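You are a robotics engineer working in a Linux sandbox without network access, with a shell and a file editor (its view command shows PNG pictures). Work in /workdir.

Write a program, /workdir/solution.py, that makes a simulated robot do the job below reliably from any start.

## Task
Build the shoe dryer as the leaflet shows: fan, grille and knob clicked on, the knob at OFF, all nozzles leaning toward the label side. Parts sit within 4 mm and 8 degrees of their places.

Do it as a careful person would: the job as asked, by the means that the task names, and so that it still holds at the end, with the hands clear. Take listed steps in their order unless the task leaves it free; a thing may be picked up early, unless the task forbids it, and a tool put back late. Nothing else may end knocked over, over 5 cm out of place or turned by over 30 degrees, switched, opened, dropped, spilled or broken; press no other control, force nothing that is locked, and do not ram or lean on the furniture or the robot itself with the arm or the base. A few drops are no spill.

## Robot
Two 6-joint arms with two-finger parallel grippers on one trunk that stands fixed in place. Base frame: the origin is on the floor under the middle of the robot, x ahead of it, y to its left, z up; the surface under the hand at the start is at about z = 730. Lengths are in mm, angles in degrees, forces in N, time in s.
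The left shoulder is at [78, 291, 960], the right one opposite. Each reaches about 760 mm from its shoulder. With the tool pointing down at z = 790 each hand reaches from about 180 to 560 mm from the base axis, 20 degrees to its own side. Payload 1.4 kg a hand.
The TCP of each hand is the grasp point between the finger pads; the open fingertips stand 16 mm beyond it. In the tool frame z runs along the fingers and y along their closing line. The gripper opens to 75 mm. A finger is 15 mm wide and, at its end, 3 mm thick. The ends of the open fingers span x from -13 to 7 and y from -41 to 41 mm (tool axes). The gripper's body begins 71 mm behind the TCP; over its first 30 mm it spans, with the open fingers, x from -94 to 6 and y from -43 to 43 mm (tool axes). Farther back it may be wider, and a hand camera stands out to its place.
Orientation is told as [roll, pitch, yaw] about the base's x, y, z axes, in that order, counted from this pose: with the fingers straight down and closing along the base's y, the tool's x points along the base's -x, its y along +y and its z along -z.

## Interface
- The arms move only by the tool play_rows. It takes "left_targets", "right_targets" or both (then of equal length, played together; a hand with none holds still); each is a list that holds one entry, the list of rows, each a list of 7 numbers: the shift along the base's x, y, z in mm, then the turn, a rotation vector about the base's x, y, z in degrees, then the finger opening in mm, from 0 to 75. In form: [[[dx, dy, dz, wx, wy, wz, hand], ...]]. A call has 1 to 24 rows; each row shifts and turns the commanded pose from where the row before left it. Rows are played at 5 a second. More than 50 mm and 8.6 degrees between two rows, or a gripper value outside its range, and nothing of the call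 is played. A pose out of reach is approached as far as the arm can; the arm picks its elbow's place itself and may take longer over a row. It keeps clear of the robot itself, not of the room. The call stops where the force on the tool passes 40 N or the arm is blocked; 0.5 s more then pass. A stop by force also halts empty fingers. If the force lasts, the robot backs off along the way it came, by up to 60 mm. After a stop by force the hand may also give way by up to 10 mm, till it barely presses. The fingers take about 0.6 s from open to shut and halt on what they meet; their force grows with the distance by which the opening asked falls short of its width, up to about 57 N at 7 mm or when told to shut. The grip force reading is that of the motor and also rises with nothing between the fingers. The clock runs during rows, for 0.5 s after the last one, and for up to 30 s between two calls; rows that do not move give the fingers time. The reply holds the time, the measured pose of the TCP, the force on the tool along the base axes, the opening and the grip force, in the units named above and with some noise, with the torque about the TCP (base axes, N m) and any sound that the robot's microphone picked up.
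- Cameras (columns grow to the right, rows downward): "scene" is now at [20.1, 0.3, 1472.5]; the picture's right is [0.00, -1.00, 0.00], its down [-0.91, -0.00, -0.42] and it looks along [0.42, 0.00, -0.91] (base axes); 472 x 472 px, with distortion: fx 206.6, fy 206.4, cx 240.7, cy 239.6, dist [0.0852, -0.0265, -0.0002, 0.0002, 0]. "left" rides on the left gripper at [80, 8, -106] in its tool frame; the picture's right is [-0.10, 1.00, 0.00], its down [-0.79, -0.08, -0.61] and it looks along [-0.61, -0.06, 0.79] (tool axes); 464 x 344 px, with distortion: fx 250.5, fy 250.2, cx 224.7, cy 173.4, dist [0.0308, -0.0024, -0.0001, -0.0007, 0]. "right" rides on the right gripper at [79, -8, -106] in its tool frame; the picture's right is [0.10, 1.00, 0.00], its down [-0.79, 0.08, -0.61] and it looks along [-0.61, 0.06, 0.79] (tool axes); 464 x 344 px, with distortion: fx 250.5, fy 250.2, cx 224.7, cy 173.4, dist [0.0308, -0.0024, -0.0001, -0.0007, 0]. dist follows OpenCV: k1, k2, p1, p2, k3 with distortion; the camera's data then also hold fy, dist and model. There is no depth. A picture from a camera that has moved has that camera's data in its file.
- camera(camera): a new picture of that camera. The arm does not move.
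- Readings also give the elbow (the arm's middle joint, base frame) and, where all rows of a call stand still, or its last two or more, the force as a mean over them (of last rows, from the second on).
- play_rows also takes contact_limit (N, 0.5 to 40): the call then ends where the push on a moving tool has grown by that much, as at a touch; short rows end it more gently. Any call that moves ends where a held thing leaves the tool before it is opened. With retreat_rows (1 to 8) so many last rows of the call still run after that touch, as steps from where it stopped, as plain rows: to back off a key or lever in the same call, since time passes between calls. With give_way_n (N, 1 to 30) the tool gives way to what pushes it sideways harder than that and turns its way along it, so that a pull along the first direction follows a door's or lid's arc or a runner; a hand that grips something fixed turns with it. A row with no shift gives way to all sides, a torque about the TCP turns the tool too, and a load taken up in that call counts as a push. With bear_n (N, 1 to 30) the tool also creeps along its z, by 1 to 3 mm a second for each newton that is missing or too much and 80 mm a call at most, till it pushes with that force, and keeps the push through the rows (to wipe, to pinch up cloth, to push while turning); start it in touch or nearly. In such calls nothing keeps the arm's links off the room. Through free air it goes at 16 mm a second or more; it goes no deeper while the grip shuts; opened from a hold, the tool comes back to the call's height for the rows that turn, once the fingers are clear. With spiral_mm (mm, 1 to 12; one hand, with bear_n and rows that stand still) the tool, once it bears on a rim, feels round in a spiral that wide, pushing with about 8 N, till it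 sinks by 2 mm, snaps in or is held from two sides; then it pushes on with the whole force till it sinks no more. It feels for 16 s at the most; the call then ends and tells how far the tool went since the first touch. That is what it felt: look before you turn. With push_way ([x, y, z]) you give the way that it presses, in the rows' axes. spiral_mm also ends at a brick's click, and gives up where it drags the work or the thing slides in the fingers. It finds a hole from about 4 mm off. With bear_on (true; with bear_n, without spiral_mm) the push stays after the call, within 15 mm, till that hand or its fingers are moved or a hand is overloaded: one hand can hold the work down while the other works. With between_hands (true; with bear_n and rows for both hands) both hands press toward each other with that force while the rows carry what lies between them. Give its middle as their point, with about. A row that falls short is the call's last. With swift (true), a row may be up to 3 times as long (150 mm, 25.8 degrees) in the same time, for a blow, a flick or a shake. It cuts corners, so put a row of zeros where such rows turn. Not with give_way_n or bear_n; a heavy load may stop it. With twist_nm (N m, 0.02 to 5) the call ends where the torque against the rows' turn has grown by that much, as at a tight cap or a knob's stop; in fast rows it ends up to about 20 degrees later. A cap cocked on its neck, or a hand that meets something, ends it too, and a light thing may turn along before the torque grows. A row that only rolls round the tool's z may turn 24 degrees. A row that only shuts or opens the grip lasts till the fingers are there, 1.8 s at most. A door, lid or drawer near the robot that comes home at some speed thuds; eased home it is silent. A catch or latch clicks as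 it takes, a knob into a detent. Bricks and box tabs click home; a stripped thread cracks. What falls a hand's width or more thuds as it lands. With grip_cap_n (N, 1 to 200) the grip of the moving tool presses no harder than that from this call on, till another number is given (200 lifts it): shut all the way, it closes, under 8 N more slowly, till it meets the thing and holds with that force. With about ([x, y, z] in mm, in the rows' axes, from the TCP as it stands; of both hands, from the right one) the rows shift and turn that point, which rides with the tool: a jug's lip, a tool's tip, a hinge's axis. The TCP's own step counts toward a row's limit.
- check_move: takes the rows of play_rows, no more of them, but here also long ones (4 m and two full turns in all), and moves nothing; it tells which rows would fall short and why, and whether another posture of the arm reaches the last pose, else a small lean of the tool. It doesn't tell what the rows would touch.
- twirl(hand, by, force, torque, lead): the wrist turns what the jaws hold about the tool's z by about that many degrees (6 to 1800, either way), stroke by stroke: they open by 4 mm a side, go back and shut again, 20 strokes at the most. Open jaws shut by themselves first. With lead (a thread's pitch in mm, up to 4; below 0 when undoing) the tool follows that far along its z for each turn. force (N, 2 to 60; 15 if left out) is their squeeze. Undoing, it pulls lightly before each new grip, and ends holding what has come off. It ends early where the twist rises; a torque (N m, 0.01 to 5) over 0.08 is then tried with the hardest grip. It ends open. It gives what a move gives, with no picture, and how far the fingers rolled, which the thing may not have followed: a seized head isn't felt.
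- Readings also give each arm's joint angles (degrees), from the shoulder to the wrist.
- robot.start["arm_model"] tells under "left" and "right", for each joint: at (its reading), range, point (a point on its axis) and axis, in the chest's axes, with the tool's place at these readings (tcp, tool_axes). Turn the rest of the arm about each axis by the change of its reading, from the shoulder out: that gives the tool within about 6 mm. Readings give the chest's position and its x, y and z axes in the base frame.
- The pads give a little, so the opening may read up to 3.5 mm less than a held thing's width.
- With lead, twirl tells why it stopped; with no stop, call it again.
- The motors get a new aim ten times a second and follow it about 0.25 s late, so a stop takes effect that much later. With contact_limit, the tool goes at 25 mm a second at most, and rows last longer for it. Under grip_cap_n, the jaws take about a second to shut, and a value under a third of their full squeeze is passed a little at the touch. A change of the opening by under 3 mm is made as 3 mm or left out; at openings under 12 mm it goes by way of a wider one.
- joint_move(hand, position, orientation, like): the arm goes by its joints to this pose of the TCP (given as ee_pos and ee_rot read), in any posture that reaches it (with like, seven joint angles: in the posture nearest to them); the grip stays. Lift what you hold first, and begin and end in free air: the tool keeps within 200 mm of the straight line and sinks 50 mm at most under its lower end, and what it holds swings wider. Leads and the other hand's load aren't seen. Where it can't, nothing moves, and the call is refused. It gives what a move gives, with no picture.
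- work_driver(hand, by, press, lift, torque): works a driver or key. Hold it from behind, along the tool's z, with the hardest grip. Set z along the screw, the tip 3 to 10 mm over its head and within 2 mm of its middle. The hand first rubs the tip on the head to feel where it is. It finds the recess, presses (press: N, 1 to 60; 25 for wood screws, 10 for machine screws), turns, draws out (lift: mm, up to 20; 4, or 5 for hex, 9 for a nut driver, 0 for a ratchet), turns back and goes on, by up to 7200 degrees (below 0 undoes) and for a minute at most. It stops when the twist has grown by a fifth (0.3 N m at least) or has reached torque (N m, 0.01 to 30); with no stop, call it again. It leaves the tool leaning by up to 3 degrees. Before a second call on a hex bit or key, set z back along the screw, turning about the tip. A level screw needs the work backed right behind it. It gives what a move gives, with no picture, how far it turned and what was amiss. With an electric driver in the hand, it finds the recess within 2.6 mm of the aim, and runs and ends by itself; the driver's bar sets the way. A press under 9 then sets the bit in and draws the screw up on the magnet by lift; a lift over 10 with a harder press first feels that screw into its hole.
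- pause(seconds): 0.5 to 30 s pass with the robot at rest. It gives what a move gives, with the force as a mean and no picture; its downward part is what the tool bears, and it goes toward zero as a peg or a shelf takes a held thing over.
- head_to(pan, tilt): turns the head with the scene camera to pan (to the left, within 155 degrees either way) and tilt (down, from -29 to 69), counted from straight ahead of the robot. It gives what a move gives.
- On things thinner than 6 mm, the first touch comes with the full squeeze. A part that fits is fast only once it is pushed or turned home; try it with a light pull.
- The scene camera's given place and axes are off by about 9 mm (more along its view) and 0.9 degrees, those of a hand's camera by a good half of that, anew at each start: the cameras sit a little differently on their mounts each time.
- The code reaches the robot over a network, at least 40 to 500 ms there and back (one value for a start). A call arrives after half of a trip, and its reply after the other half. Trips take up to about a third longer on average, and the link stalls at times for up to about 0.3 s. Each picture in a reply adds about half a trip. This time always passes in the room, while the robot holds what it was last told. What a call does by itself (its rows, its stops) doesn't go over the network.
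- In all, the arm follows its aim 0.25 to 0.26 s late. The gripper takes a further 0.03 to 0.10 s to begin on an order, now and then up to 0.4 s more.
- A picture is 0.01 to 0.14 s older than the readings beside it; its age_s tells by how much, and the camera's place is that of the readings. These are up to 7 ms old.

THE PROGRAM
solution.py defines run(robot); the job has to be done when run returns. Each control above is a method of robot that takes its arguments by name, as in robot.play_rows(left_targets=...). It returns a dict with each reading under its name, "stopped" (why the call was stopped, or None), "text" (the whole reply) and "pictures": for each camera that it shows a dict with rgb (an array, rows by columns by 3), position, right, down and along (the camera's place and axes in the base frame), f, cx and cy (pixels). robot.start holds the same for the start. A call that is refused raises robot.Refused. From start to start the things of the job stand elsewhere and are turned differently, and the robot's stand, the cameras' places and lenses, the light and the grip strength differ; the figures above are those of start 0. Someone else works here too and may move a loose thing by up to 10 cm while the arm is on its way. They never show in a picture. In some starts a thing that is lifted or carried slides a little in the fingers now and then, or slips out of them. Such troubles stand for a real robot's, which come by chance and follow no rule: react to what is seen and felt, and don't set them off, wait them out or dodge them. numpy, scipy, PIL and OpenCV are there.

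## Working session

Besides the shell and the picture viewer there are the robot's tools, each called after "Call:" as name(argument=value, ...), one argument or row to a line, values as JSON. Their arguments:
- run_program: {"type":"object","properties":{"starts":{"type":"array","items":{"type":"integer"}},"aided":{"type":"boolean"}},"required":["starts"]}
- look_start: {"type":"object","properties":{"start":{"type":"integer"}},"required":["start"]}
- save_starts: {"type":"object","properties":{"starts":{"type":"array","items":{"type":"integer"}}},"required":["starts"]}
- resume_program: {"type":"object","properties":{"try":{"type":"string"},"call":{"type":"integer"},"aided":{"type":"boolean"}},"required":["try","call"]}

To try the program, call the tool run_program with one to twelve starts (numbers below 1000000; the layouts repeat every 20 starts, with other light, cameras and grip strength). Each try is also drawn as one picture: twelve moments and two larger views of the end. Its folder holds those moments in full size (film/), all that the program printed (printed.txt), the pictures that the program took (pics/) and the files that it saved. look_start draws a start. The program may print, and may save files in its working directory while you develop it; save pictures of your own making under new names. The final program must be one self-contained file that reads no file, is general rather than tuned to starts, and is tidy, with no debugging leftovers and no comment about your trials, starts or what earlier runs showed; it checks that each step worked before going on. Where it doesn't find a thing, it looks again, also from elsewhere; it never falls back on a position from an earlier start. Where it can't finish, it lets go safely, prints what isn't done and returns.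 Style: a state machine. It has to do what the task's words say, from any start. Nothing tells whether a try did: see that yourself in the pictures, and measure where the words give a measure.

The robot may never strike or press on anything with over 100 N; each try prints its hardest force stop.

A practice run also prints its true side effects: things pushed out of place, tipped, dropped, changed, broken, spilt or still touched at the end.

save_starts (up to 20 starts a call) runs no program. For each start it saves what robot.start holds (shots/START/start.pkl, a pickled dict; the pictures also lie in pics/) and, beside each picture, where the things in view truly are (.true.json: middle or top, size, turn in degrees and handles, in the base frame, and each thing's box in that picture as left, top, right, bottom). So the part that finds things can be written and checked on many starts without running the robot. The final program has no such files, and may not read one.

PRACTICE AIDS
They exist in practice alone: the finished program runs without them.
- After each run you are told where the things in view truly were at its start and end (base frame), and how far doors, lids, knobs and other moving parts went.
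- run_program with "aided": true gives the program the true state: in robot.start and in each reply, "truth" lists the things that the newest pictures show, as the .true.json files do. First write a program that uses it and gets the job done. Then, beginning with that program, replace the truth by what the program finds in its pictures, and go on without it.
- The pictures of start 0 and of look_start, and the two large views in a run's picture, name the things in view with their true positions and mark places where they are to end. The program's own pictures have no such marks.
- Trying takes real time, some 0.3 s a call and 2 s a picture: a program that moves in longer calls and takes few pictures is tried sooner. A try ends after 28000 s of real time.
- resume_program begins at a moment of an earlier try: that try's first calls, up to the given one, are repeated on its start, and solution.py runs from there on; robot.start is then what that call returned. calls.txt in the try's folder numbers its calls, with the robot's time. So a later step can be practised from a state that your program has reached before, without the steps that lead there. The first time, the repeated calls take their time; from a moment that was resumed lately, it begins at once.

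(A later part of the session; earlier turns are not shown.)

```bash
cd /workdir && cat src/g_world.py src/j_plan.py
```

```text
# ---------------------------------------------------------------- keeping clear


class World:
    """The table, the fixtures and the parts, as obstacles."""

    REACH = 60.0

    def __init__(self, rig):
        self.rig, self.parts, self.table = rig, [], None
        self.unknown_below = TABLE_LEVEL + 150

    def solids(self, skip=()):
        """Every obstacle as (owner, pose, hull)."""
        found = [("trunk", np.eye(4), hull) for hull in (TRUNK, *SHOULDERS)]
        for name, fixture in FIXTURES.items():
            T = self.rig.place(name)
            found += [(name, T, hull) for hull in fixture.hulls]
        found += [(part, part.T, hull) for part in self.parts if part.T is not None for hull in part.kind.hulls]
        return [solid for solid in found if solid[0] not in skip]

    def carry_fitted(self):
        """Keeps the fitted parts on the base as its estimated place changes."""
        for part in self.parts:
            if part.fitted is not None:
                part.T = self.rig.place("base") @ part.fitted

    def ground(self, points):
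        """Height of what a loose part would rest on under points: the table, the board, a holder or the base."""
        on_board, on_base = (move(inv(self.rig.place(name)), points)[..., :2] for name in ("board", "base"))
        height = BOARD_TOP * (abs(on_board) < BOARD_SIZE).all(-1)
        near = (abs(on_board[..., 1] - BLOCKS[0][1]) < 25)
        for x, y, a, b in BLOCKS:
            on_block = near & (abs(on_board[..., 0] - x) < 31)
            height[on_block] = np.where(norm((on_board[on_block] - (x, y)) / (a + 5, b + 5)) < 1, BLOCK_TOP - SPIGOT, BLOCK_TOP)
        height[(abs(on_base) < (137, 82)).all(-1)] = BOARD_TOP + BASE_TOP
        return self.rig.level + height

    def grounded(self, kind, T):
        """Poses raised or lowered till the part touches the ground."""
        corners = move(T, kind.corners)
        return shifted(T, (self.ground(corners) - corners[..., 2]).max(-1)[..., None] * UP)

    def room(self, centres, radii, solids, floor=None):
        """For each set of spheres, the gap to the nearest obstacle; gaps over REACH are not told apart."""
        floor = max(self.rig.level, self.unknown_below) if floor is None else floor
        gaps = np.minimum((centres[..., 2] - radii).min(-1) - floor, self.REACH)
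        lows, highs = (centres - radii[:, None]).min(-2), (centres + radii[:, None]).max(-2)
        for owner, T, hull in solids:
            corners = move(T, hull.verts)
            low, high = corners.min(0), corners.max(0)
            sets = np.flatnonzero(np.maximum(low - highs, lows - high).max(-1) < gaps)
            if len(sets):
                apart = np.maximum(low - centres[sets], centres[sets] - high).max(-1) - radii
                rows, columns = np.nonzero(apart < gaps[sets, None])
                points = move(inv(T), centres[sets[rows], columns])
                distance = hull.distance(points)
                if owner == "base":
                    distance = base_distance(points, distance)
                np.minimum.at(gaps, sets[rows], distance - radii[columns])
        return gaps

    def clearance(self, side, tools, opening, solids, load=None):
        """Gap between the obstacles and an arm at these tool poses, with a load's spheres in the tool frame."""
        spheres = gripper_spheres(opening)
        centres, radii = self.rig.links(side, self.rig.aim(side, tools, rough=True))
        centres, radii = [move(tools, spheres[..., :3]), centres[:, 3:]], [GRIPPER_BEADS[:, 3], radii[3:]]
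        if load is not None:
            centres.append(move(tools, load[:, :3]))
            radii.append(load[:, 3])
        guard = TRUNK.distance(move(tools, GUARDED)).min(-1) - 4
        return np.minimum(self.room(np.concatenate(centres, 1), np.concatenate(radii), solids), guard)

    def in_sight(self, eyes, target, solids):
        """Which eyes have a free line to the target."""
        line = target + (eyes - target)[:, None] * np.linspace(0.12, 1, 16)[:, None]
        gaps = np.full(len(eyes), np.inf)
        for _, T, hull in solids:
            gaps = np.minimum(gaps, hull.distance(move(inv(T), line)).min(-1))
        return gaps > 4


def base_distance(points, to_box):
    """Adds the well, its rim and the knob's shaft to the distance from the base's box."""
    from_well, height = norm(points[:, :2] - WELL), points[:, 2]
    rim = np.maximum(abs(from_well - 24) - 1.5, height - WELL_RIM)
    shaft = np.maximum(norm(points[:, :2] - KNOB_SHAFT) - 3, height - BASE_TOP - 11)
    return np.minimum(np.minimum(rim, shaft), np.maximum(to_box, 22.8 - from_well))


def joint_path(corners):
    """Postures along straight lines in joint space, close enough for clearance tests."""
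    path = [corners[0][None]]
    for a, b in zip(corners, corners[1:]):
        count = int(norm((b - a) * [9, 9, 8, 4.5, 3.5, 2.2]) / 16) + 2
        path.append(np.linspace(a, b, count)[1:])
    return np.vstack(path)


def plan_path(world, side, start, goal, opening, solids, load, rng):
    """A joint path that keeps well clear of everything, except near its two ends."""
    ends = np.array([start, goal])
    end_tools = world.rig.tool(side, ends)
    end_gaps = world.clearance(side, end_tools, opening, solids, load)

    def is_clear(path, margin):
        for stride in (4, 1):
            away = [norm((path[::stride] - end) * [7, 7, 6, 4, 3, 2]) for end in ends]
            needed = np.minimum(*(gap - 1 + 0.2 * far for gap, far in zip(end_gaps, away)))
            tools = world.rig.tool(side, path[::stride])
            if (world.clearance(side, tools, opening, solids, load) < np.minimum(needed, margin)).any():
                return False
        return True

    def raised(i, count):
        inward = unit((arm_root(side) - end_tools[i, :3, 3]) * [1, 1, 0])
        shift = (rng.uniform(10, 190, (count, 1)) * UP + rng.uniform(-10, 130, (count, 1)) * inward
                 + rng.normal(0, 15, (count, 3)) - rng.uniform(0, 50, (count, 1)) * end_tools[i, :3, 2])
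        return np.clip(world.rig.aim(side, shifted(end_tools[i], shift)), JOINT_LOW + 4, JOINT_HIGH - 4)

    for margins in ((22, 12), (16, 9), (12, 6), (9, 4)):
        firsts, lasts = raised(0, 60), raised(1, 60)
        routes = [[start, goal]] + [[start, a, b, goal] for a, b in zip(firsts, lasts)]
        routes += [[start, a + share * (b - a), goal] for a, b, share in zip(firsts, lasts, rng.uniform(0, 1, 40))]
        for margin, path in itertools.product(margins, sorted(map(joint_path, routes), key=len)):
            if is_clear(path, margin):
                return path
    return None
# ---------------------------------------------------------------- choosing grips

BACK_OFF = pose(p=(0, 0, -38))
LIFT = 25.0
Leg = collections.namedtuple("Leg", "side grip width source target final cost")


def free_spots(world, solids, count):
    """Places on the board, well apart, that have the most room and lie at a handy distance."""
    spots = move(world.rig.place("board"), box(np.arange(-370, 371, 20), np.arange(-120, 121, 20), [BOARD_TOP]))
    standing = [solid for solid in solids if solid[2] is not FIXTURES["board"].hulls[0]]
    merit, chosen = world.room(spots[:, None] + 9 * UP, np.zeros(1), standing, floor=0) - abs(spots[:, 0] - 340) / 8, []
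    while len(chosen) < count:
        chosen.append(spots[merit.argmax()])
        merit[norm(spots - chosen[-1]) < 75] -= 100
    return np.array(chosen)


class Route:
    """The cheapest chain of grips that takes a part to its goal, resting it on the board between them.

    Place 0 is where the part lies, place 1 its goal. A hold replaces the first grip. Clearances
    are tested only for the grips that the cheapest chain would use.
    """

    REGRIP = 7.0

    def __init__(self, world, part, goal, depth, hold=None, shunned=()):
        self.world, self.kind, self.depth, self.hold = world, part.kind, depth, hold
        self.solids = world.solids([part])
        self.grips, self.widths, self.grip_costs = part.kind.grips_at(goal if hold else part.T)
        if hold:
            self.grips = np.concatenate([self.grips, inv(hold.T)[None]])
            self.widths, self.grip_costs = np.r_[self.widths, hold.width], np.r_[self.grip_costs, 0]
        self.handles = self.kind.twins[:, None] @ self.grips
        self.places, self.place_costs = np.array([goal if hold else part.T, goal]), np.array([np.inf, 0])
        self.costs = np.stack([self._reach_costs(T, True) for T in self.places])
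        self.costs[1] += self._sight_costs()
        for side, tool in shunned:
            step = step_between(self.places[:, None, None] @ self.handles, tool)
            self.costs[:, :, list(SIDE).index(side)] += 4 * np.exp(-(norm(step * [1, 1, 1, 0.7, 0.7, 0.7]) / 20) ** 2)
        self.tested = np.zeros(self.costs.shape, bool)
        self.leg = self._search()
        if self.leg is None or self.leg.cost > self.REGRIP + 2:
            self._add_resting_places()
            self.leg = self._search()

    def _reach_costs(self, place, allowed):
        """By twin, arm and grip: how awkward the arm's posture is at a place."""
        costs = np.full((len(self.handles), 2, len(self.grips)), np.inf)
        tools = place @ self.handles
        allowed = allowed & (tools[..., 2, 2] < 0.1)
        for arm, side in enumerate(SIDE):
            q, room = self.world.rig.reach(side, tools[allowed])
            awkward = (np.maximum(14 - room, 0) / 9) ** 2 + (q[:, 4] / 70) ** 2 + (q[:, 5] / 130) ** 2
            costs[:, arm][allowed] = np.where(room > 3, awkward, np.inf)
        return costs

    def _sight_costs(self):
        """By arm and grip: how badly the hand's camera sees the part's underside meet its seat."""
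        cameras = np.array([self.grips @ self.world.rig.mount[side] for side in SIDE])
        ray = move(inv(cameras), [[0, 0, -8.0]])[..., 0, :]
        off_axis, steep = angle_between(ray, UP), angle_between(cameras[..., :3, 3], UP)
        return 3 * ramp(off_axis, 22, 36) + 3 * ramp(steep, 30, 10) + 3 * ramp(steep, 65, 88)

    def _add_resting_places(self):
        world, kind, board = self.world, self.kind, self.world.rig.place("board")
        standing = [solid for solid in self.solids if solid[2] is not FIXTURES["board"].hulls[0]]
        chosen = free_spots(world, self.solids, 12)
        places, costs, place_costs = [self.places], [self.costs], [self.place_costs]
        spheres = gripper_spheres(self.widths + PICK_GAP)
        for number, rest in enumerate(kind.rests):
            lowest = [(move(rest @ handles, spheres[..., :3])[..., 2] - spheres[..., 3]).min(-1) for handles in self.handles]
            spins = len(kind.twins) > 4 and abs(rest[2, 2]) > 0.99
            tries = (pose(p=chosen)[:, None] @ SPINS[:1 if spins else None] @ rest).reshape(-1, 4, 4)
            skin = move(tries, kind.skin)
            gaps = world.room(skin, np.zeros(len(kind.skin)), standing, floor=0)
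            fits = (gaps > 18) & (abs(move(inv(board), skin)[..., :2]) < BOARD_SIZE - 8).all((1, 2))
            places.append(tries[fits])
            costs += [self._reach_costs(T, np.array(lowest) > 2)[None] for T in tries[fits]]
            place_costs.append(self.REGRIP + 3 * (number > 0) + 6 * (number > 2) + 2 * ramp(gaps[fits], 50, 18))
        self.places, self.costs, self.place_costs = map(np.concatenate, (places, costs, place_costs))
        self.tested = np.concatenate([self.tested, np.zeros(self.costs[2:].shape, bool)])

    def _test(self, place, through):
        """Adds the cost of tight clearance to the untested grips at a place that look best."""
        ranked = np.where(self.tested[place], np.inf, self.costs[place] + through)
        best = np.argsort(ranked, None)[:24]
        twins, arms, grips = np.unravel_index(best[np.isfinite(ranked.flat[best])], ranked.shape)
        lift, gap = (self.depth + LIFT, RELEASE_GAP) if place == 1 else (LIFT, PICK_GAP)
        for arm, side in enumerate(SIDE):
            twin, grip = twins[arms == arm], grips[arms == arm]
            if len(grip):
                tools = self.places[place] @ self.handles[twin, grip]
                tools = np.concatenate([tools, tools @ BACK_OFF, shifted(tools, lift * UP)])
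                _, room = self.world.rig.reach(side, tools)
                gaps = self.world.clearance(side, tools, np.tile(self.widths[grip] + gap, 3), self.solids).reshape(3, -1)
                room = room.reshape(3, -1).min(0)
                held = bool(self.hold) & (grip == len(self.grips) - 1)
                free = (room > 1) & (gaps.min(0) > np.where(held, -2, 0.5)) & (gaps[1] > 6)
                eyes = (tools[len(grip):2 * len(grip)] @ self.world.rig.mount[side])[:, :3, 3]
                top = move(self.places[place], self.kind.centre) + (8 + self.depth * (place == 1)) * UP
                tight = 2.2 * ramp(gaps.min(0), 9, 0) ** 2 + 3 * ramp(room, 10, 1) + 3 * ~self.world.in_sight(eyes, top, self.solids)
                self.costs[place, twin, arm, grip] += np.where(free, tight, np.inf)
                self.tested[place, twin, arm, grip] = True

    def _chain(self, via):
        """The cheapest chain as (place, arm, grip, next place) with its cost, and what each hold costs from there."""
        to_go = np.where(np.arange(len(via)) == 1, 0, np.inf)
        for _ in range(4):
            holding = (via + to_go[:, None, None]).min(0)
            picking = via + self.grip_costs + holding
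            to_go[2:] = picking[2:].min((1, 2)) + self.place_costs[2:]
        if self.hold:
            arm = list(SIDE).index(self.hold.side)
            picking[0] = np.inf
            picking[0, arm, -1] = holding[arm, -1]
        chain, place, cost = [], 0, picking[0].min()
        while place != 1 and np.isfinite(cost) and len(chain) < 6:
            arm, grip = np.unravel_index(picking[place].argmin(), picking[place].shape)
            chain.append((place, arm, grip, (via[:, arm, grip] + to_go).argmin()))
            place = chain[-1][3]
        return chain, cost, holding

    def _search(self):
        via = self.costs.min(1)
        for _ in range(400):
            chain, cost, holding = self._chain(via)
            if not chain:
                return None
            stops = [(place, self.costs[place, :, arm, grip].argmin(), arm, grip)
                     for source, arm, grip, target in chain for place in (source, target)]
            untested = [stop for stop in stops[bool(self.hold):] if not self.tested[stop]]
            if not untested:
                (source, first, arm, grip), (target, second, _, _) = stops[:2]
                self.chain = [(list(SIDE)[a], np.round(self.places[p][:3, 3]).tolist(), round(float(angle_between(-(self.places[p] @ self.handles[t, g])[:3, 2], UP)))) for p, t, a, g in stops]  # DEV
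                return Leg(list(SIDE)[arm], self.grips[grip], self.widths[grip], self.places[source] @ self.kind.twins[first],
                           self.places[target] @ self.kind.twins[second], target == 1, cost)
            for place, _, arm, grip in untested:
                through = np.minimum(holding, cost) + self.grip_costs
                through[arm, grip] = -100
                self._test(place, through)
                via[place] = self.costs[place].min(0)
        return None
```

```bash
cd /workdir && cat src/k_hands.py src/l_job.py
```

```text
# ---------------------------------------------------------------- handling parts

# Where to aim in successive tries, in mm along the camera's view and across it.
SEARCH_PATTERN = [(0, 0), (1.7, 0), (-1.7, 0), (0, 1.6), (0, -1.6)]
# For the grille: the heading of its low side from the camera's view, and how far it is set off that way.
HOOKS = [(0, 1.8), (180, 1.8), (90, 1.8), (270, 1.8), (0, 2.8), (180, 2.8), (45, 1.0), (225, 1.0)]
HOOK_TILT = 6.5


class Hands:
    """Picks parts up, puts them down and fits them."""

    def __init__(self, world, arms, eyes):
        self.world, self.rig, self.arms, self.eyes = world, world.rig, arms, eyes

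    def _sight(self, arm, part, *doubt):
        picture = self.eyes.shoot(arm.side)
        self.eyes.learn(picture)
        if not self.eyes.refit(picture, part, *doubt):
            part.lose()
            raise Setback(f"the {part.kind.name} is not where it was")
        return picture

    def pick(self, part, leg):
        arm = self.arms[leg.side]
        part.T = leg.source
        arm.set_opening(leg.width + PICK_GAP, grip_cap_n=part.kind.squeeze)
        arm.travel(part.T @ leg.grip @ BACK_OFF)
        self.eyes.miss_parts(self._sight(arm, part, 3, 3, 1.2, 1.5, 1.5, 4))
        if part.T is None or any(other.T is None and other.last_seen is not None for other in self.world.parts):
            raise Setback("something has been moved")
        grip = part.kind.spun_like(part.T, leg.source, True) @ leg.grip
        try:
            arm.creep(grip @ pose(p=(0, 0, -34)), grip[:3, 2], within=1.5)
            arm.creep(grip @ pose(p=(0, 0, -1)), grip[:3, 2], stride=8, touch=4)
            self._sight(arm, part, 1.5, 1.5, 0.8, 1, 1, 1.5)
            print('    before', step_between(arm.tool, grip).round(1), file=LOG)  # DEV
            arm.set_opening(0, rows=6)
            print('    width', arm.width, round(leg.width, 1), step_between(arm.tool, grip).round(1), file=LOG)  # DEV
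            if abs(arm.width + 1 - leg.width) > 4:
                part.lose()
                raise Setback(f"the fingers did not close on the {part.kind.name}")
        except Setback:
            arm.set_opening(leg.width + PICK_GAP, rows=4)
            arm.creep(arm.tool @ BACK_OFF, -grip[:3, 2], stride=10, within=3)
            raise
        T = inv(arm.tool) @ part.T
        middle = move(inv(arm.tool) @ part.kind.spun_like(part.T, leg.source, True) @ leg.grip, (0, 0, 9))
        arm.held = Hold(arm.side, part, shifted(T, -middle * [0, 1, 0]), arm.width)
        rolls = len(part.kind.waists) > 0 and abs(part.T[2, 2]) < 0.85
        part.T = part.fitted = None
        arm.creep(shifted(arm.tool, LIFT * UP), UP, stride=7, within=3)
        self.check_hold(arm, 1.5, 0.4, 1.5, 2.5, 3, 2.5, spin=8.0 * rolls)

    def check_hold(self, arm, *doubt, spin=0.0):
        """Makes sure by feel and sight that the part is still in the hand; returns the picture."""
        hold = arm.held
        if arm.width < 0.5 * hold.width:
            self._lose(arm)
            raise Setback(f"the {hold.part.kind.name} has slipped out")
        picture = self.eyes.see_hold(arm, *doubt, spin=spin)
        if picture is None:
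            self.abandon(arm)
            raise Setback(f"the {hold.part.kind.name} cannot be made out in the fingers")
        return picture

    def _lose(self, arm):
        hold, arm.held = arm.held, None
        hold.part.last_seen = move(arm.tool @ hold.T, hold.part.kind.centre)
        hold.part.last_seen[2] = self.world.ground(hold.part.last_seen[None])[0] + 10
        arm.set_opening(hold.width + 1 + RELEASE_GAP, rows=4)

    def abandon(self, arm):
        """Lowers a part that is badly held onto a free spot of the board till it touches, and lets go."""
        hold, world = arm.held, self.world
        centre, tilted = move(hold.T, hold.part.kind.centre), pose(arm.tool[:3, :3])
        spots = free_spots(world, world.solids(), 20) + (hold.part.kind.radius + LIFT) * UP
        tools = (pose(p=spots)[:, None] @ SPINS @ tilted @ pose(p=-centre)).reshape(-1, 4, 4)
        room = np.minimum(*(self.rig.reach(arm.side, shifted(tools, -drop * UP))[1] for drop in (0, hold.part.kind.radius + LIFT)))
        tools = tools[room > 3]
        gaps = world.clearance(arm.side, shifted(tools, -LIFT * UP), arm.width, world.solids(["board"]), hold.spheres())
        for tool in tools[np.argsort(-gaps)][:8]:
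            with contextlib.suppress(NoWay):
                arm.travel(tool)
                break
        arm.creep(shifted(arm.tool, -220 * UP), touch=220, within=3)
        self._lose(arm)
        arm.creep(shifted(arm.tool @ BACK_OFF, LIFT * UP), UP, within=3)

    def _within_reach(self, arm, goal):
        """Refuses a tool pose that the arm cannot take freely with its present grip."""
        gap = self.world.clearance(arm.side, goal[None], arm.width + RELEASE_GAP, self.world.solids())[0]
        if self.rig.reach(arm.side, goal)[1] < 0.5 or gap < -2.5:
            raise Setback("the part has shifted too far in the fingers")

    def release(self, arm, gap=RELEASE_GAP):
        """Lets go and backs off; the part is then taken to lie where it was held."""
        hold, tool = arm.held, arm.tool
        hold.part.T, arm.held = tool @ hold.T, None
        arm.set_opening(hold.width + 1 + gap, rows=4)
        arm.creep(tool @ BACK_OFF, -tool[:3, 2], within=3)
        return hold.part

    def put_down(self, arm, target):
        hold = arm.held
        arm.travel(shifted(target, LIFT * UP) @ inv(hold.T))
        self.eyes.learn(self.check_hold(arm, 0.8, 0.3, 0.8, 1, 2, 1), more=[self._held_screen(arm)])
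        goal, point = hold.part.kind.spun_like(target, arm.tool @ hold.T) @ inv(hold.T), move(hold.T, hold.part.kind.centre)
        self._within_reach(arm, goal)
        arm.creep(shifted(goal, 9 * UP), point=point, within=1.5)
        plunge = Plunge(arm, goal, point)
        plunge.steer(6)
        plunge.sink(4)
        if hold.part.kind.colour == "orange" and target[2, 2] > 0.99:
            self._settle(arm, plunge)
        else:
            plunge.push(1.5)
        self._sight(arm, self.release(arm, PICK_GAP), 3, 3, 1.5, 4, 4, 4)

    @staticmethod
    def _settle(arm, plunge):
        """Lets a top-heavy part come to stand flat, by sliding loosened fingers a little way down it."""
        plunge.push(3)
        touch = plunge.height
        arm.set_opening(0, rows=4, grip_cap_n=1.5)
        print('      loosened', arm.width, arm.reply[arm.side + '_finger_force'], plunge.offset.round(1), file=LOG)  # DEV
        plunge.order(touch - 3, -3 * UP)
        plunge.push(1)
        arm.held.T = inv(arm.tool) @ shifted(arm.tool @ arm.held.T, (touch - plunge.height) * UP)

    def _held_screen(self, arm):
        return arm.held.part.kind.meshes[0], inv(self.rig.mount[arm.side]) @ arm.held.T

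    def _seen_goal(self, arm, seat, twin, picture):
        """The tool's pose at which the held part is home, as one picture of its hand shows the seat."""
        base, screen, back = self.rig.place("base"), self._held_screen(arm), inv(picture.T)
        views = [(picture, back, [screen, *self.eyes.screens(picture, ["base", "board"])], 0.01)]
        fit = Fit(views, FIXTURES["base"].meshes, base, spread_in_room(base, seat.T[:3, 3], 2, 2, 2, 0.7, 0.7, 0.7))
        print('    seen', fit.count, round(fit.quality, 2), step_between(base @ seat.T, fit.T @ seat.T).round(1), file=LOG)  # DEV
        base = fit.T if fit.quality > 0.45 and fit.count > 30 else base
        home, items = base @ seat.T @ twin, []
        if seat.kind.colour == "orange":
            tube, mouth = seat.under.part, move(home, SPIGOT * UP)
            upright, views = base @ tube.fitted, [(picture, back, [screen, *self.eyes.screens(picture, [tube])], 0.01)]
            fit = Fit(views, tube.kind.meshes, upright, spread_in_room(upright, tube.kind.centre, 1.2, 1.2, 0.6, 1, 1, 1))
            print('    tube', fit.count, round(fit.quality, 2), (move(fit.T @ inv(upright), mouth) - mouth).round(1), file=LOG)  # DEV
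            items = [(tube.kind.meshes, back @ fit.T)]  # DEV
            if fit.quality > 0.4:
                home = shifted(home, move(fit.T @ inv(upright), mouth) - mouth)
        show(picture, [(seat.kind.meshes, screen[1]), (FIXTURES["base"].meshes, back @ base), *items], 'hover')  # DEV
        return seat.kind.spun_like(home, arm.tool @ arm.held.T) @ inv(arm.held.T)

    def _hover(self, arm, seat, twin):
        """Brings the held part over its seat, seeing both anew on the way; returns the tool's pose at which it is home."""
        for _ in range(4):
            picture, point = self.check_hold(arm, 0.7, 0.3, 0.7, 1, 2, 1), arm.held.T[:3, 3]
            screen = self._held_screen(arm)
            if self.eyes.learn(picture, ["base"], [screen])["base"] is False:
                self.rig.loosen("base", 6)
                if self.eyes.learn(picture, ["base"], [screen])["base"] is False:
                    raise Setback("the base is not where it was")
            print('    base', getattr(picture, 'notes', None), file=LOG)  # DEV
            goal = self._seen_goal(arm, seat, twin, picture)
            self._within_reach(arm, goal)
            offset = move(arm.tool, point) - move(goal, point)
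            if norm(offset * LEVEL) < 7 and norm(step_between(goal, arm.tool)[3:]) < 4:
                break
            arm.creep(shifted(goal, max(offset[2] - 4, seat.depth + 10) * UP), point=point, within=2)
        return goal

    def _approach(self, arm, seat, twin, goal, entry, over):
        """Lowers the part, set to an entry pose beside its goal, till it touches. Some way over each catch, pictures correct its line."""
        point, first = arm.held.T[:3, 3], seat.catches[0] + over
        arm.creep(shifted(entry, max(first + 4, seat.depth + 7) * UP), point=point, stride=8, within=1.2)
        plunge, aside = Plunge(arm, entry, point), move(entry, point) - move(goal, point)
        for catch in seat.catches:
            for _ in range(5):
                plunge.steer(catch + over)
                seen = self._seen_goal(arm, seat, twin, self.eyes.shoot(arm.side))
                plunge.shift_goal(move(seen, point) + aside - move(plunge.goal, point))
                print('    servo', plunge.offset.round(1), file=LOG)  # DEV
                if norm(plunge.offset * LEVEL) < 0.7:
                    break
        plunge.sink(seat.catches[-1] + over - 1.5)
        return plunge

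    def _enter(self, arm, seat, twin, goal, aside):
        """Lowers the part straight into its seat."""
        plunge = self._approach(arm, seat, twin, goal, shifted(goal, aside), 4.5)
        plunge.push(3)
        plunge.push(5)
        for sideways in (1.0, 1.4):
            if plunge.height > seat.inside and not plunge.clicked:
                plunge.stir(sideways)
                plunge.push(5)
        return plunge

    def _hook(self, arm, seat, twin, goal, way, offset):
        """Tilts a cap, hooks its low side over the rim, draws it against the rim and levels it."""
        middle = move(goal, arm.held.T[:3, 3])
        tilted = pose(rotm(np.cross(UP, way) * HOOK_TILT), middle + offset * way) @ pose(p=-middle) @ goal
        plunge = self._approach(arm, seat, twin, goal, tilted, 7)
        goal = shifted(goal, (plunge.goal - tilted)[:3, 3])
        plunge.goal = shifted(plunge.goal, -offset * way)
        plunge.push(2, -3 * way)
        plunge.push(3, -4 * way)
        plunge.goal = shifted(goal, plunge.offset * LEVEL - plunge.trim)
        plunge.push(3, -2.5 * way)
        plunge.push(5)
        return plunge

    @staticmethod
    def _press_home(seat, plunge):
        """Pushes on a part that has found its way in; tells whether it is home."""
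        height = plunge.height
        if height > seat.inside and not plunge.clicked:
            return False
        for load in range(9, 34, 4) if seat.clicks else () if seat.kind is FILTER else (8, 11, 14, 18):
            if plunge.clicked or plunge.push(load) or plunge.arm.force[2] > 33:
                break
            height = plunge.height + 0.14 * (load - 5)
            if not seat.clicks and height < 1.5 and load > 10:
                break
        return plunge.clicked if seat.clicks else height < 3

    def insert(self, arm, seat, target):
        """Fits the held part into its seat and lets go of it."""
        twin = inv(self.rig.place("base") @ seat.T) @ target
        arm.travel(shifted(target, (seat.depth + LIFT) * UP) @ inv(arm.held.T))
        for first, second in HOOKS if seat.kind is GRILLE else SEARCH_PATTERN:
            goal = self._hover(arm, seat, twin)
            view = rz(heading(goal[:3, :3] @ (arm.held.T - self.rig.mount[arm.side])[:3, 3]))
            if seat.kind is GRILLE:
                plunge = self._hook(arm, seat, twin, goal, view @ rz(first)[:, 0], second)
            else:
                plunge = self._enter(arm, seat, twin, goal, view @ (first, second, 0))
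            home = self._press_home(seat, plunge)
            print('   try', (first, second), home, plunge.offset.round(1), plunge.load)  # DEV
            plunge.ease()
            self.rig.loosen("base", 0.7)
            if home or not plunge.rise(seat.depth + 8):
                return self.release(arm)
        arm.creep(shifted(arm.tool, 15 * UP), UP, within=3)
        raise Setback(f"the {seat.kind.name} does not go in")
# ---------------------------------------------------------------- the state machine

State = enum.Enum("State", "CALIBRATE FIND CHOOSE PICK CARRY PUT_DOWN INSERT CHECK RECOVER INSPECT FINISH DONE")


class Job:
    """Each state is a method of the same name that returns the next state; a setback leads to RECOVER."""

    SETBACKS_PER_SEAT = 9
    SETBACKS_IN_ALL = 40
    SETBACKS_IN_ALL = int(open('/workdir/dev/setbacks.txt').read())  # DEV

    def __init__(self, robot):
        self.rng = np.random.default_rng(0)
        self.rig = Rig(robot.start)
        self.world = World(self.rig)
        self.arms = {side: Arm(robot, self.world, side, self.rng) for side in SIDE}
        self.eyes = Eyes(robot, self.world, self.arms, self.rng)
        self.hands = Hands(self.world, self.arms, self.eyes)
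        self.refused = robot.Refused
        self.steps = leaflet_steps()
        self.seats = [seat for step in self.steps for seat in step]
        self.world.parts = [Part(kind) for kind in KINDS for seat in self.seats if seat.kind is kind]
        self.state, self.setbacks, self.calibrated, self.searches = State.CALIBRATE, 0, False, 0
        self.seat = self.part = self.leg = None
        self.pictures, self.shunned = [], []

    def run(self):
        while self.state is not State.DONE:
            note(self)  # DEV
            try:
                self.state = getattr(self, self.state.name.lower())()
            except (Setback, self.refused) as setback:
                print(f"{self.state.name}: {setback}")
                self.setbacks += 1
                over = self.setbacks > self.SETBACKS_IN_ALL or self.state is State.FINISH
                self.state = State.DONE if self.state is State.FINISH else State.FINISH if over else State.RECOVER
        for seat in self.seats:
            if seat.part is None:
                print(f"Not done: a {seat.kind.name} is not fitted.")

    @property
    def busy_arm(self):
        return next((arm for arm in self.arms.values() if arm.held), None)

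    def lost_parts(self):
        return [part for part in self.world.parts if part.T is None and not (self.busy_arm and self.busy_arm.held.part is part)]

    def park(self):
        for arm in self.arms.values():
            arm.park()

    def overview(self):
        """With both arms out of the way, sees whether the base and the loose parts are where they were."""
        self.park()
        picture = self.eyes.shoot("scene")
        if self.eyes.learn(picture)["base"] is False:
            print('  base lost', picture.notes)  # DEV
            self.eyes.find_base(picture)
        self.eyes.miss_parts(picture)
        return picture

    def calibrate(self):
        self.park()
        picture, found = self.eyes.find_fixtures()
        if not (found["base"] and found["board"]):
            self.eyes.robot.head_to(pan=float(self.rng.uniform(-15, 15)), tilt=float(self.rng.uniform(55, 68)))
            raise Setback("the base and the board are not seen")
        self.pictures = []
        for side, arm in self.arms.items():
            arm.set_opening(FULL_OPENING)
            pictures = self.eyes.survey(side)
            arm.park()
            if len(pictures) < 4:
                raise Setback(f"the {side} camera is not calibrated")
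            self.pictures += pictures
        self.eyes.review([*self.pictures, picture])
        self.calibrated = True
        return State.FIND

    def find(self):
        """Looks from near at everything that could be a lost part; the hands keep high meanwhile."""
        self.world.unknown_below = self.rig.level + 150
        self.searches += 1
        rough = Search(self.eyes, [*self.pictures, self.overview()])
        for arm in self.arms.values():
            arm.set_opening(FULL_OPENING)
        lost = self.lost_parts()
        targets = [part.last_seen for part in lost if part.last_seen is not None]
        for colour in Search.COLOURS:
            count = sum(part.kind.colour == colour for part in lost)
            targets += list(rough.spots(colour, 55, count + min(count, 2)))
        if self.searches > 1:
            targets += list(self.rng.permutation(move(self.rig.place("board"), box((-400, -220, 220, 400), (-90, 80, 220), [20])))[:6])
        print('  targets', np.round(targets).astype(int).tolist(), file=LOG)  # DEV
        self.pictures = self.eyes.scan(np.reshape(targets, (-1, 3)))
        search = Search(self.eyes, [*self.pictures, self.overview()])
        dump(self, search.pictures)  # DEV
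        for part in self.lost_parts():
            search.locate(part)
            part.last_seen = None
            if part.kind is KNOB and part.T is not None:
                self.eyes.orient_knob(part, self.pictures)
        self.pictures = []
        if self.lost_parts() and self.searches < 3:
            return State.FIND
        self.world.unknown_below, self.searches = 0, 0
        return State.CHOOSE

    def choose(self):
        """Chooses the next seat of the leaflet's present step, a part for it, and a grip."""
        self.leg = None
        self.overview()
        seats = next(([seat for seat in step if seat.part is None] for step in self.steps if not all(seat.part for seat in step)), [])
        if any(part.last_seen is not None for part in self.lost_parts()):
            raise Setback("a part is no longer where it was")
        if not seats:
            return State.INSPECT
        base, options = self.rig.place("base"), []
        for seat in seats:
            loose = [part for part in self.world.parts if part.kind is seat.kind and part.T is not None and part.fitted is None]
            alike = [other for other in seats if other.kind is seat.kind]
            loose.sort(key=lambda part: part.centre[1])
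            alike.sort(key=lambda other: (base @ other.T)[1, 3])
            crossed = [len(loose) > 1 and rank != alike.index(seat) for rank in range(len(loose))]
            options += [(seat.setbacks // 3 + cross - (base @ seat.T)[0, 3] / 1000, seat, part) for part, cross in zip(loose, crossed)]
        for _, seat, part in sorted(options, key=lambda option: option[0]):
            if seat.setbacks < self.SETBACKS_PER_SEAT:
                route = Route(self.world, part, base @ seat.T, seat.depth, shunned=self.shunned)
                if route.leg:
                    print('  ', seat.kind.name, round(float(route.leg.cost), 1), route.chain)  # DEV
                    self.seat, self.part, self.leg = seat, part, route.leg
                    return State.PICK
        if self.lost_parts() and self.setbacks < self.SETBACKS_IN_ALL:
            self.setbacks += 12
            return State.FIND
        return State.FINISH

    def pick(self):
        self.hands.pick(self.part, self.leg)
        return State.CARRY

    def carry(self):
        """Decides, for the grip as it really is, whether the part goes home or is first put down."""
        arm, seat = self.busy_arm, self.seat
        route = Route(self.world, self.part, self.rig.place("base") @ seat.T, seat.depth, arm.held, self.shunned)
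        if route.leg is None or seat.setbacks >= self.SETBACKS_PER_SEAT:
            return State.FINISH
        self.leg = route.leg
        return State.INSERT if self.leg.final else State.PUT_DOWN

    def put_down(self):
        self.seat.setbacks += 1
        self.hands.put_down(self.busy_arm, self.leg.target)
        return State.CHOOSE

    def insert(self):
        self.hands.insert(self.busy_arm, self.seat, self.leg.target)
        return State.CHECK

    def check(self):
        """Sees whether the part has stayed in its seat."""
        part, seat = self.part, self.seat
        picture = self.eyes.shoot(self.leg.side)
        self.eyes.learn(picture, ["base"])
        there = self.eyes.refit(picture, part, 1, 1, 2, 2, 2, 2)
        if not there and seat.kind is not FAN:
            part.lose()
            raise Setback(f"the {part.kind.name} has not stayed in its seat")
        if not self.accept(seat, part):
            raise Setback(f"the {part.kind.name} does not sit right")
        self.shunned = []
        return State.CHOOSE

    def accept(self, seat, part):
        """Counts a part as fitted if its pose is near enough to its seat."""
        seen = inv(self.rig.place("base")) @ part.T
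        ideal = part.kind.spun_like(part.kind.nearest_twin(seat.T, seen), seen)
        shift = norm((move(seen, part.kind.centre) - move(ideal, part.kind.centre)) * (1, 1, 0.75))
        turn = norm(step_between(ideal, seen)[3:])
        print('   seated', part.kind.name, (move(seen, part.kind.centre) - move(ideal, part.kind.centre)).round(1), step_between(ideal, seen)[3:].round(1))  # DEV
        seat.part, part.fitted = (part, ideal) if shift < 3.8 and turn < 6 else (None, None)
        self.world.carry_fitted()
        return seat.part is not None

    def recover(self):
        if not self.calibrated:
            return State.CALIBRATE
        if self.leg:
            self.seat.setbacks += 1
            self.shunned.append((self.leg.side, (self.leg.target if self.busy_arm else self.leg.source) @ self.leg.grip))
        if self.busy_arm:
            self.hands.check_hold(self.busy_arm, 2, 0.4, 2, 2, 6, 2)
            return State.CARRY
        self.leg = None
        if any(part.last_seen is not None for part in self.lost_parts()):
            return State.FIND
        return State.CHOOSE

    def inspect(self):
        """Looks the dryer over from both sides; a part that is seen to be out of its seat is fitted again."""
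        middle = move(self.rig.place("base"), (0, 0, 120))
        shown = [seat for seat in self.seats if seat.kind not in (FAN, FILTER)]
        faults = collections.Counter()
        for side, arm in self.arms.items():
            arm.set_opening(FULL_OPENING)
            if arm.go_view(middle, (280, 420), lambda postures, _: norm(postures - arm.joints), (30, 60), ["base", *self.world.parts]):
                picture = self.eyes.shoot(side)
                self.eyes.learn(picture, ["base"])
                for seat in shown:
                    seen, share = coverage(picture, seat.kind, seat.part.T, self.eyes.screens(picture, [seat.part]))
                    print('    inspect', seat.kind.name, round(seen, 2), round(share, 2), file=LOG)  # DEV
                    faults[seat] += (seen > 0.5) * (1 if share < 0.5 else -1)
            arm.park()
        for seat in shown:
            if faults[seat] > 0:
                seat.part.lose()
                seat.part = None
        if not all(seat.part for seat in shown):
            raise Setback("a part has left its seat")
        return State.FINISH

    def finish(self):
        if self.busy_arm:
            self.hands.abandon(self.busy_arm)
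        self.park()
        return State.DONE


def run(robot):
    robot = Counted(robot)  # DEV
    if resumed(robot): return  # DEV
    Job(robot).run()
```

```bash
cd /workdir && cat src/h_arm.py; cat dev/t22.py dev/t48.py
```

```text
# ---------------------------------------------------------------- moving an arm


class Setback(Exception):
    """A step did not work; the state machine decides what to do next."""


class NoWay(Setback):
    """No free path was found, and nothing has moved."""


PARKED = np.array([42.0, -4.0, 96.0, 70.0, 0.0, 0.0])


class Arm:
    """Moves one arm to true poses, through the calibration and round the obstacles."""

    def __init__(self, robot, world, side, rng):
        self.robot, self.world, self.rig, self.side, self.rng = robot, world, world.rig, side, rng
        self.reply, self.opening = robot.start, FULL_OPENING
        self.held = None

    @property
    def joints(self):
        return inverse(self.side, read_pose(self.reply, self.side))

    @property
    def tool(self):
        return self.rig.tool(self.side, self.joints)

    @property
    def width(self):
        return self.reply[self.side + "_grip_width"]

    @property
    def force(self):
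        return np.array(self.reply[self.side + "_ft_force"])

    def play(self, steps, **options):
        """Plays steps of shift and turn at the present opening; tells why they were cut short, if so."""
        rows = [[*map(float, step), float(self.opening)] for step in steps]
        for first in range(0, len(rows), 24):
            self.reply = self.robot.play_rows(**{self.side + "_targets": [rows[first:first + 24]]}, **options)
            if self.reply["stopped"]:
                print('  stopped', self.side, self.reply["time_s"], self.reply["stopped"][:70])  # DEV
                return self.reply["stopped"]
        return None

    def follow(self, tools, pace, rest=1, **options):
        """Goes through true tool poses in rows of at most pace mm, then rests for some rows."""
        poses = np.concatenate([read_pose(self.reply, self.side)[None], forward(self.side, self.rig.aim(self.side, tools))])
        steps = step_between(poses[:-1], poses[1:])
        marks = np.r_[0, np.cumsum(np.maximum(norm(steps[:, :3]) / pace, norm(steps[:, 3:]) / min(7.5, pace / 3)))]
        at = np.linspace(0, marks[-1], int(marks[-1]) + 2)
        i = np.clip(np.searchsorted(marks, at) - 1, 0, len(steps) - 1)
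        poses = stepped(poses[i], steps[i] * ((at - marks[i]) / (np.diff(marks)[i] + 1e-9))[:, None])
        return self.play([*step_between(poses[:-1], poses[1:]), *np.zeros((rest, 6))], **options)

    def glide(self, goal, pace=15, **options):
        """Moves the tool in a straight line."""
        start = self.tool
        step = step_between(start, goal)
        shares = np.linspace(0, 1, int(norm(step) / 15) + 2)[1:, None]
        return self.follow(stepped(start, shares * step), pace, **options)

    def creep(self, goal, way=-UP, point=(0, 0, 0), stride=6.0, within=0.8, touch=0.0):
        """Brings a point of the tool to its goal along a way, in short calls that also steer it onto that line.

        Friction makes each reversal of a joint uncertain, so it never backs up and leaves small turns alone.
        A touch ends it; that is a setback unless it comes within the given distance of the goal.
        """
        spare, wound, bearing = 3, 0.0, -np.inf
        for _ in range(40):
            tool = self.tool
            error = move(goal, point) - move(tool, point)
            ahead, askew = max(error @ way, 0), norm(step_between(tool, goal)[3:]) > 0.8
            across = error - (error @ way) * way
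            if ahead < 0.8:
                spare -= 1
                if spare < 0 or (norm(across) < within and not askew):
                    return
            R, advance = (goal if askew else tool)[:3, :3], min(ahead, stride)
            stopped = self.follow(pose(R, move(tool, point) + across + advance * way - R @ point)[None], 10)
            gained = (move(self.tool, point) - move(tool, point)) @ way
            wound += advance - gained
            if gained > 0.75 * advance > 1:
                wound, bearing = 0.0, self.force @ way
            print('      creep', round(float(ahead), 1), across.round(1), step_between(tool, goal)[3:].round(1), round(float(wound), 1), self.force, file=LOG)  # DEV
            if stopped or wound > 14 or (wound > 2.5 and bearing - self.force @ way > 3.5):
                if not stopped:
                    self.follow(shifted(self.tool, -wound * way)[None], 10)
                if stopped or ahead - gained > touch:
                    raise Setback("the hand met something")
                return

    def travel(self, goal, skip=()):
        """Goes to a tool pose along a planned path, the last stretch slowly and from a new reading."""
        load = None if self.held is None else self.held.spheres()
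        width = self.opening if self.held is None else self.width
        end = self.rig.aim(self.side, goal)
        path = plan_path(self.world, self.side, self.joints, end, width, self.world.solids(skip), load, self.rng)
        if path is None:
            raise NoWay("no free path")
        tools = self.rig.tool(self.side, path[1:])
        for stretch, pace in ((tools[:-4], 42 if self.held is None else 30), (tools[-4:], 18)):
            stopped = len(stretch) and self.follow(stretch, pace)
            if stopped:
                raise Setback("a move was stopped: " + str(stopped))

    def park(self):
        goal = PARKED * [SIDE[self.side], 1, 1, 1, 1, 1]
        if abs(self.joints - goal).max() > 8:
            self.travel(self.rig.tool(self.side, goal))

    def set_opening(self, opening, rows=2, **options):
        self.opening = float(np.clip(opening, 0, FULL_OPENING))
        self.play(np.zeros((rows, 6)), **options)

    def viewpoints(self, target, distances, dips, count=2500):
        """Random reachable tool poses whose camera shows the target clear of the fingers."""
        uniform = functools.partial(self.rng.uniform, size=count)
        way = rz(uniform(-180, 180)) @ ry(uniform(*dips))
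        facing = way @ rx(uniform(-75, 75)) @ np.array([[0, 0, 1], [1, 0, 0], [0, 1, 0.0]]) @ rx(uniform(-19, -11))
        cameras = pose(facing, target - way[..., 0] * uniform(*distances)[:, None])
        tools = cameras @ inv(self.rig.mount[self.side])
        postures, room = self.rig.reach(self.side, tools)
        good = room > 6
        return tools[good], postures[good], cameras[good]

    def go_view(self, target, distances, cost, dips=(35, 88), skip=()):
        """Travels to the free viewpoint that costs least; tells whether there was one."""
        tools, postures, cameras = self.viewpoints(target, distances, dips)
        solids, sights = self.world.solids(), self.world.solids(skip)
        order = np.argsort(cost(postures, cameras))[:400]
        for chunk in np.split(order, np.arange(16, len(order), 16)) if len(order) else ():
            free = self.world.clearance(self.side, tools[chunk], FULL_OPENING, solids) > 25
            for i in chunk[free & self.world.in_sight(cameras[chunk, :3, 3], target, sights)][:2]:
                with contextlib.suppress(NoWay):
                    self.travel(tools[i])
                    return True
        return False


class Plunge:
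    """Lowers a point of the tool along the upright line through its goal, and pushes there.

    It keeps track of the command, so that the push can be taken back without a jump. The joints are
    soft, the wrist most of all, so each is wound up by just the torque that a straight push needs.
    """

    STIFFNESS = np.radians([80.0, 80.0, 80.0, 10.0, 10.0, 10.0])

    def __init__(self, arm, goal, point):
        self.arm, self.goal, self.point = arm, goal, point
        self.command, self.trim = read_pose(arm.reply, arm.side), self.offset * LEVEL
        self.ordered, self.load, self.clicked = self.height, 0.0, False

    @property
    def offset(self):
        return move(self.arm.tool, self.point) - move(self.goal, self.point)

    @property
    def height(self):
        return self.offset[2]

    def _wound(self, offset, force):
        """The command that puts the point at an offset from its goal and pushes there with a force in N."""
        arm = self.arm
        q = arm.rig.aim(arm.side, shifted(self.goal, self.trim + offset))
        places = move(forward(arm.side, q + np.vstack([np.zeros(6), np.eye(6)])), [self.point])[:, 0]
        return forward(arm.side, q + (places[1:] - places[0]) @ force / np.radians(1000) / self.STIFFNESS)

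    def _play(self, commands):
        arm, step = self.arm, step_between(self.command, commands[0])
        lead_in = stepped(self.command, np.linspace(0, 1, 3 + int(norm(step / [8, 8, 8, 2, 2, 2])))[:, None] * step)
        poses = np.array([*lead_in, *commands[1:]])
        stopped = arm.play([*step_between(poses[:-1], poses[1:]), np.zeros(6)])
        self.command = read_pose(arm.reply, arm.side) if stopped else poses[-1]
        self.clicked |= any(sound in str(arm.reply.get("heard")) for sound in ("snap", "click"))
        return stopped

    def order(self, height, force=(0, 0, 0)):
        """Commands a height over the goal, and a further force in N; tells why it was cut short, if so."""
        stopped = self._play([self._wound(height * UP, force)])
        self.ordered, self.load = (self.height, 0.0) if stopped else (height, -force[2])
        print('      order', round(float(height), 1), np.round(force, 1), self.offset.round(1), self.arm.force, self.arm.reply.get("heard") or '', file=LOG)  # DEV
        return stopped

    def shift_goal(self, shift):
        """Moves the goal and leaves the command where it is."""
        self.goal, self.trim, self.ordered = shifted(self.goal, shift), self.trim - shift * LEVEL, self.ordered - shift[2]

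    def steer(self, height):
        """Works the point onto its line while coming down to about a height."""
        for _ in range(5 + int(max(self.height - height, 0) / 4)):
            self.trim -= 0.9 * self.offset * LEVEL
            above = self.height - height
            if self.order(self.ordered - (min(above, 4) if above > 0 else -3 * (above < -2))):
                raise Setback("the part met something")
            if norm(self.offset * LEVEL) < 0.5 and self.height < height + 2 or self.ordered < self.height - 7:
                return

    def sink(self, expected):
        """Goes straight down till it meets something, which is expected below a height."""
        slow = 0
        while self.height > -6 and self.ordered > self.height - 10:
            before, bearing = self.height, self.arm.force[2]
            stopped = self.order(self.ordered - 3)
            slow = slow + 1 if before - self.height < 1.5 and self.height < expected else 0
            if stopped or slow > 1 or (slow and self.arm.force[2] > bearing + 2):
                return

    def stir(self, sideways):
        """Circles once on a rim, with a light push down and a given one to the side."""
        rim, ways = self.height, rz(np.arange(0, 361, 30))[..., 0]
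        self._play([self._wound(rim * UP + sideways / 3 * way, sideways * way - 3 * UP) for way in ways])
        print('      stir', sideways, self.offset.round(1), self.arm.force, file=LOG)  # DEV

    def push(self, down, sideways=(0, 0, 0)):
        return self.order(self.height, sideways - down * UP)

    def ease(self):
        """Takes the push back in steps, so that the arm does not spring up."""
        height = self.height
        for load in np.linspace(self.load, 1, int(self.load / 8) + 2)[1:]:
            height = min(self.height, height + 1.5)
            self.order(height, -load * UP)

    def rise(self, height):
        """Draws straight back up to a height; tells whether the part came along under a light pull."""
        self.ordered = self.height
        while self.height < height:
            before = self.height
            stopped = self.order(self.ordered + 5)
            lag = self.ordered - self.height
            if stopped or lag > 24 or (lag > 13 and self.arm.force[2] < -4):
                self.push(1)
                return False
            if self.height > before + 2:
                self.trim -= 0.7 * self.offset * LEVEL
        return True
from t14 import *
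import time
KN={'black fan rotor':FAN,'blue air filter':FILTER,'grey fan grille':GRILLE,'black timer knob':KNOB,'short air tube':SHORT_TUBE,'long air tube':LONG_TUBE,'small orange nozzle':SMALL_NOZZLE,'large orange nozzle':LARGE_NOZZLE}
def fake(s):
    rig=Rig(pickle.load(open(f'/workdir/shots/{s%20}/start.pkl','rb')));w=World(rig);w.unknown_below=0;th=truth(s)
    for t in th:
        for n in ('base','board'):
            if n in t['name']: rig.put(n,[*t['centre'][:2],t['yaw']])
    rig.put('leaflet',[rig.place('board')[0,3]+260,rig.place('board')[1,3],0])
    for t in th:
        if t['name'] in KN:
            k=KN[t['name']];p=Part(k);r=min(k.rests,key=lambda r:abs(angle_between(r[:3,2],UP)-t['tilt']));T=pose(rz(t['yaw']))@r
            T=shifted(T,t['centre']-move(T,k.centre));v=move(T,k.verts);T[2,3]+=(w.ground(v)-v[:,2]).max();p.T=T;p.tilt=t['tilt'];w.parts.append(p)
    return w
if __name__=='__main__':
  for s in map(int,sys.argv[1:]):
    w=fake(s);B=w.rig.place('base');print('layout',s)
    for step in leaflet_steps():
        for seat in step:
            c=[p for p in w.parts if p.kind is seat.kind and p.fitted is None]
            if not c: continue
            p=min(c,key=lambda p:abs(p.centre[1]-(B@seat.T)[1,3]));t=time.time();r=Route(w,p,B@seat.T,seat.depth)
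            if r.leg is None or r.leg.cost>7 or len(sys.argv)<3: print('  ',seat.kind.name,p.tilt,None if r.leg is None else (round(float(r.leg.cost),1),r.chain),round(time.time()-t,1))
            p.T=B@seat.T;p.fitted=seat.T
from t36 import *
import lib,collections
def why(w,p,goal,depth):
    r=Route(w,p,goal,depth)
    if r.leg: print('   ok',round(r.leg.cost,1),r.chain);return
    print('  ',p.kind.name,p.centre.round(),'up',p.T[2,:3].round(2),'z',p.T[:3,2].round(2))
    for place,name in ((0,'src'),(1,'goal')):
        c=Route._reach_costs(r,r.places[place],True);rows=[]
        for t,a,g in np.argwhere(np.isfinite(c)):
            T=r.places[place]@r.handles[t,g];side=list(SIDE)[a];tools=np.array([T,T@BACK_OFF,shifted(T,(25+depth*place)*UP)]);op=r.widths[g]+(6 if place else 18)
            gaps=w.clearance(side,tools,op,r.solids);rows.append((min(gaps.min(),gaps[1]-5.5,w.rig.reach(side,tools)[1].min()-.5),side,tools,op,gaps))
        rows.sort(key=lambda x:-x[0]);print('    ',name,len(rows),sum(x[0]>.5 for x in rows))
        if rows and rows[0][0]<3:
          for m,side,tools,op,gaps in rows[:3]:
            own=[(round(float(w.clearance(side,tools,op,[s]).min()),1),s[0] if isinstance(s[0],str) else s[0].kind.name) for s in r.solids];fl=round(float(w.clearance(side,tools,op,[]).min()),1)
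            print('       ',side,round(m,1),tools[0,:3,2].round(2),gaps.round(1),'floor/guard',fl,[o for o in sorted(set(own)) if o[0]<min(fl,6)][:3])
if __name__=='__main__':
  for a in sys.argv[1:]:
    if '/' in a:
        job=lib.load('/workdir/runs/'+a);w=job.world;B=job.rig.place('base');seat=next(s for s in job.seats if s.part is None)
        for p in w.parts:
            if p.kind is seat.kind and p.fitted is None: why(w,p,B@seat.T,seat.depth) if p.T is not None else print('lost')
        continue
    w=fake(int(a));B=w.rig.place('base');print('layout',a)
    for step in leaflet_steps():
        for seat in step:
            c=[p for p in w.parts if p.kind is seat.kind and p.fitted is None]
            if not c: continue
            p=min(c,key=lambda p:abs(p.centre[1]-(B@seat.T)[1,3]))
            if Route(w,p,B@seat.T,seat.depth).leg is None: why(w,p,B@seat.T,seat.depth)
            p.T=B@seat.T;p.fitted=seat.T
```

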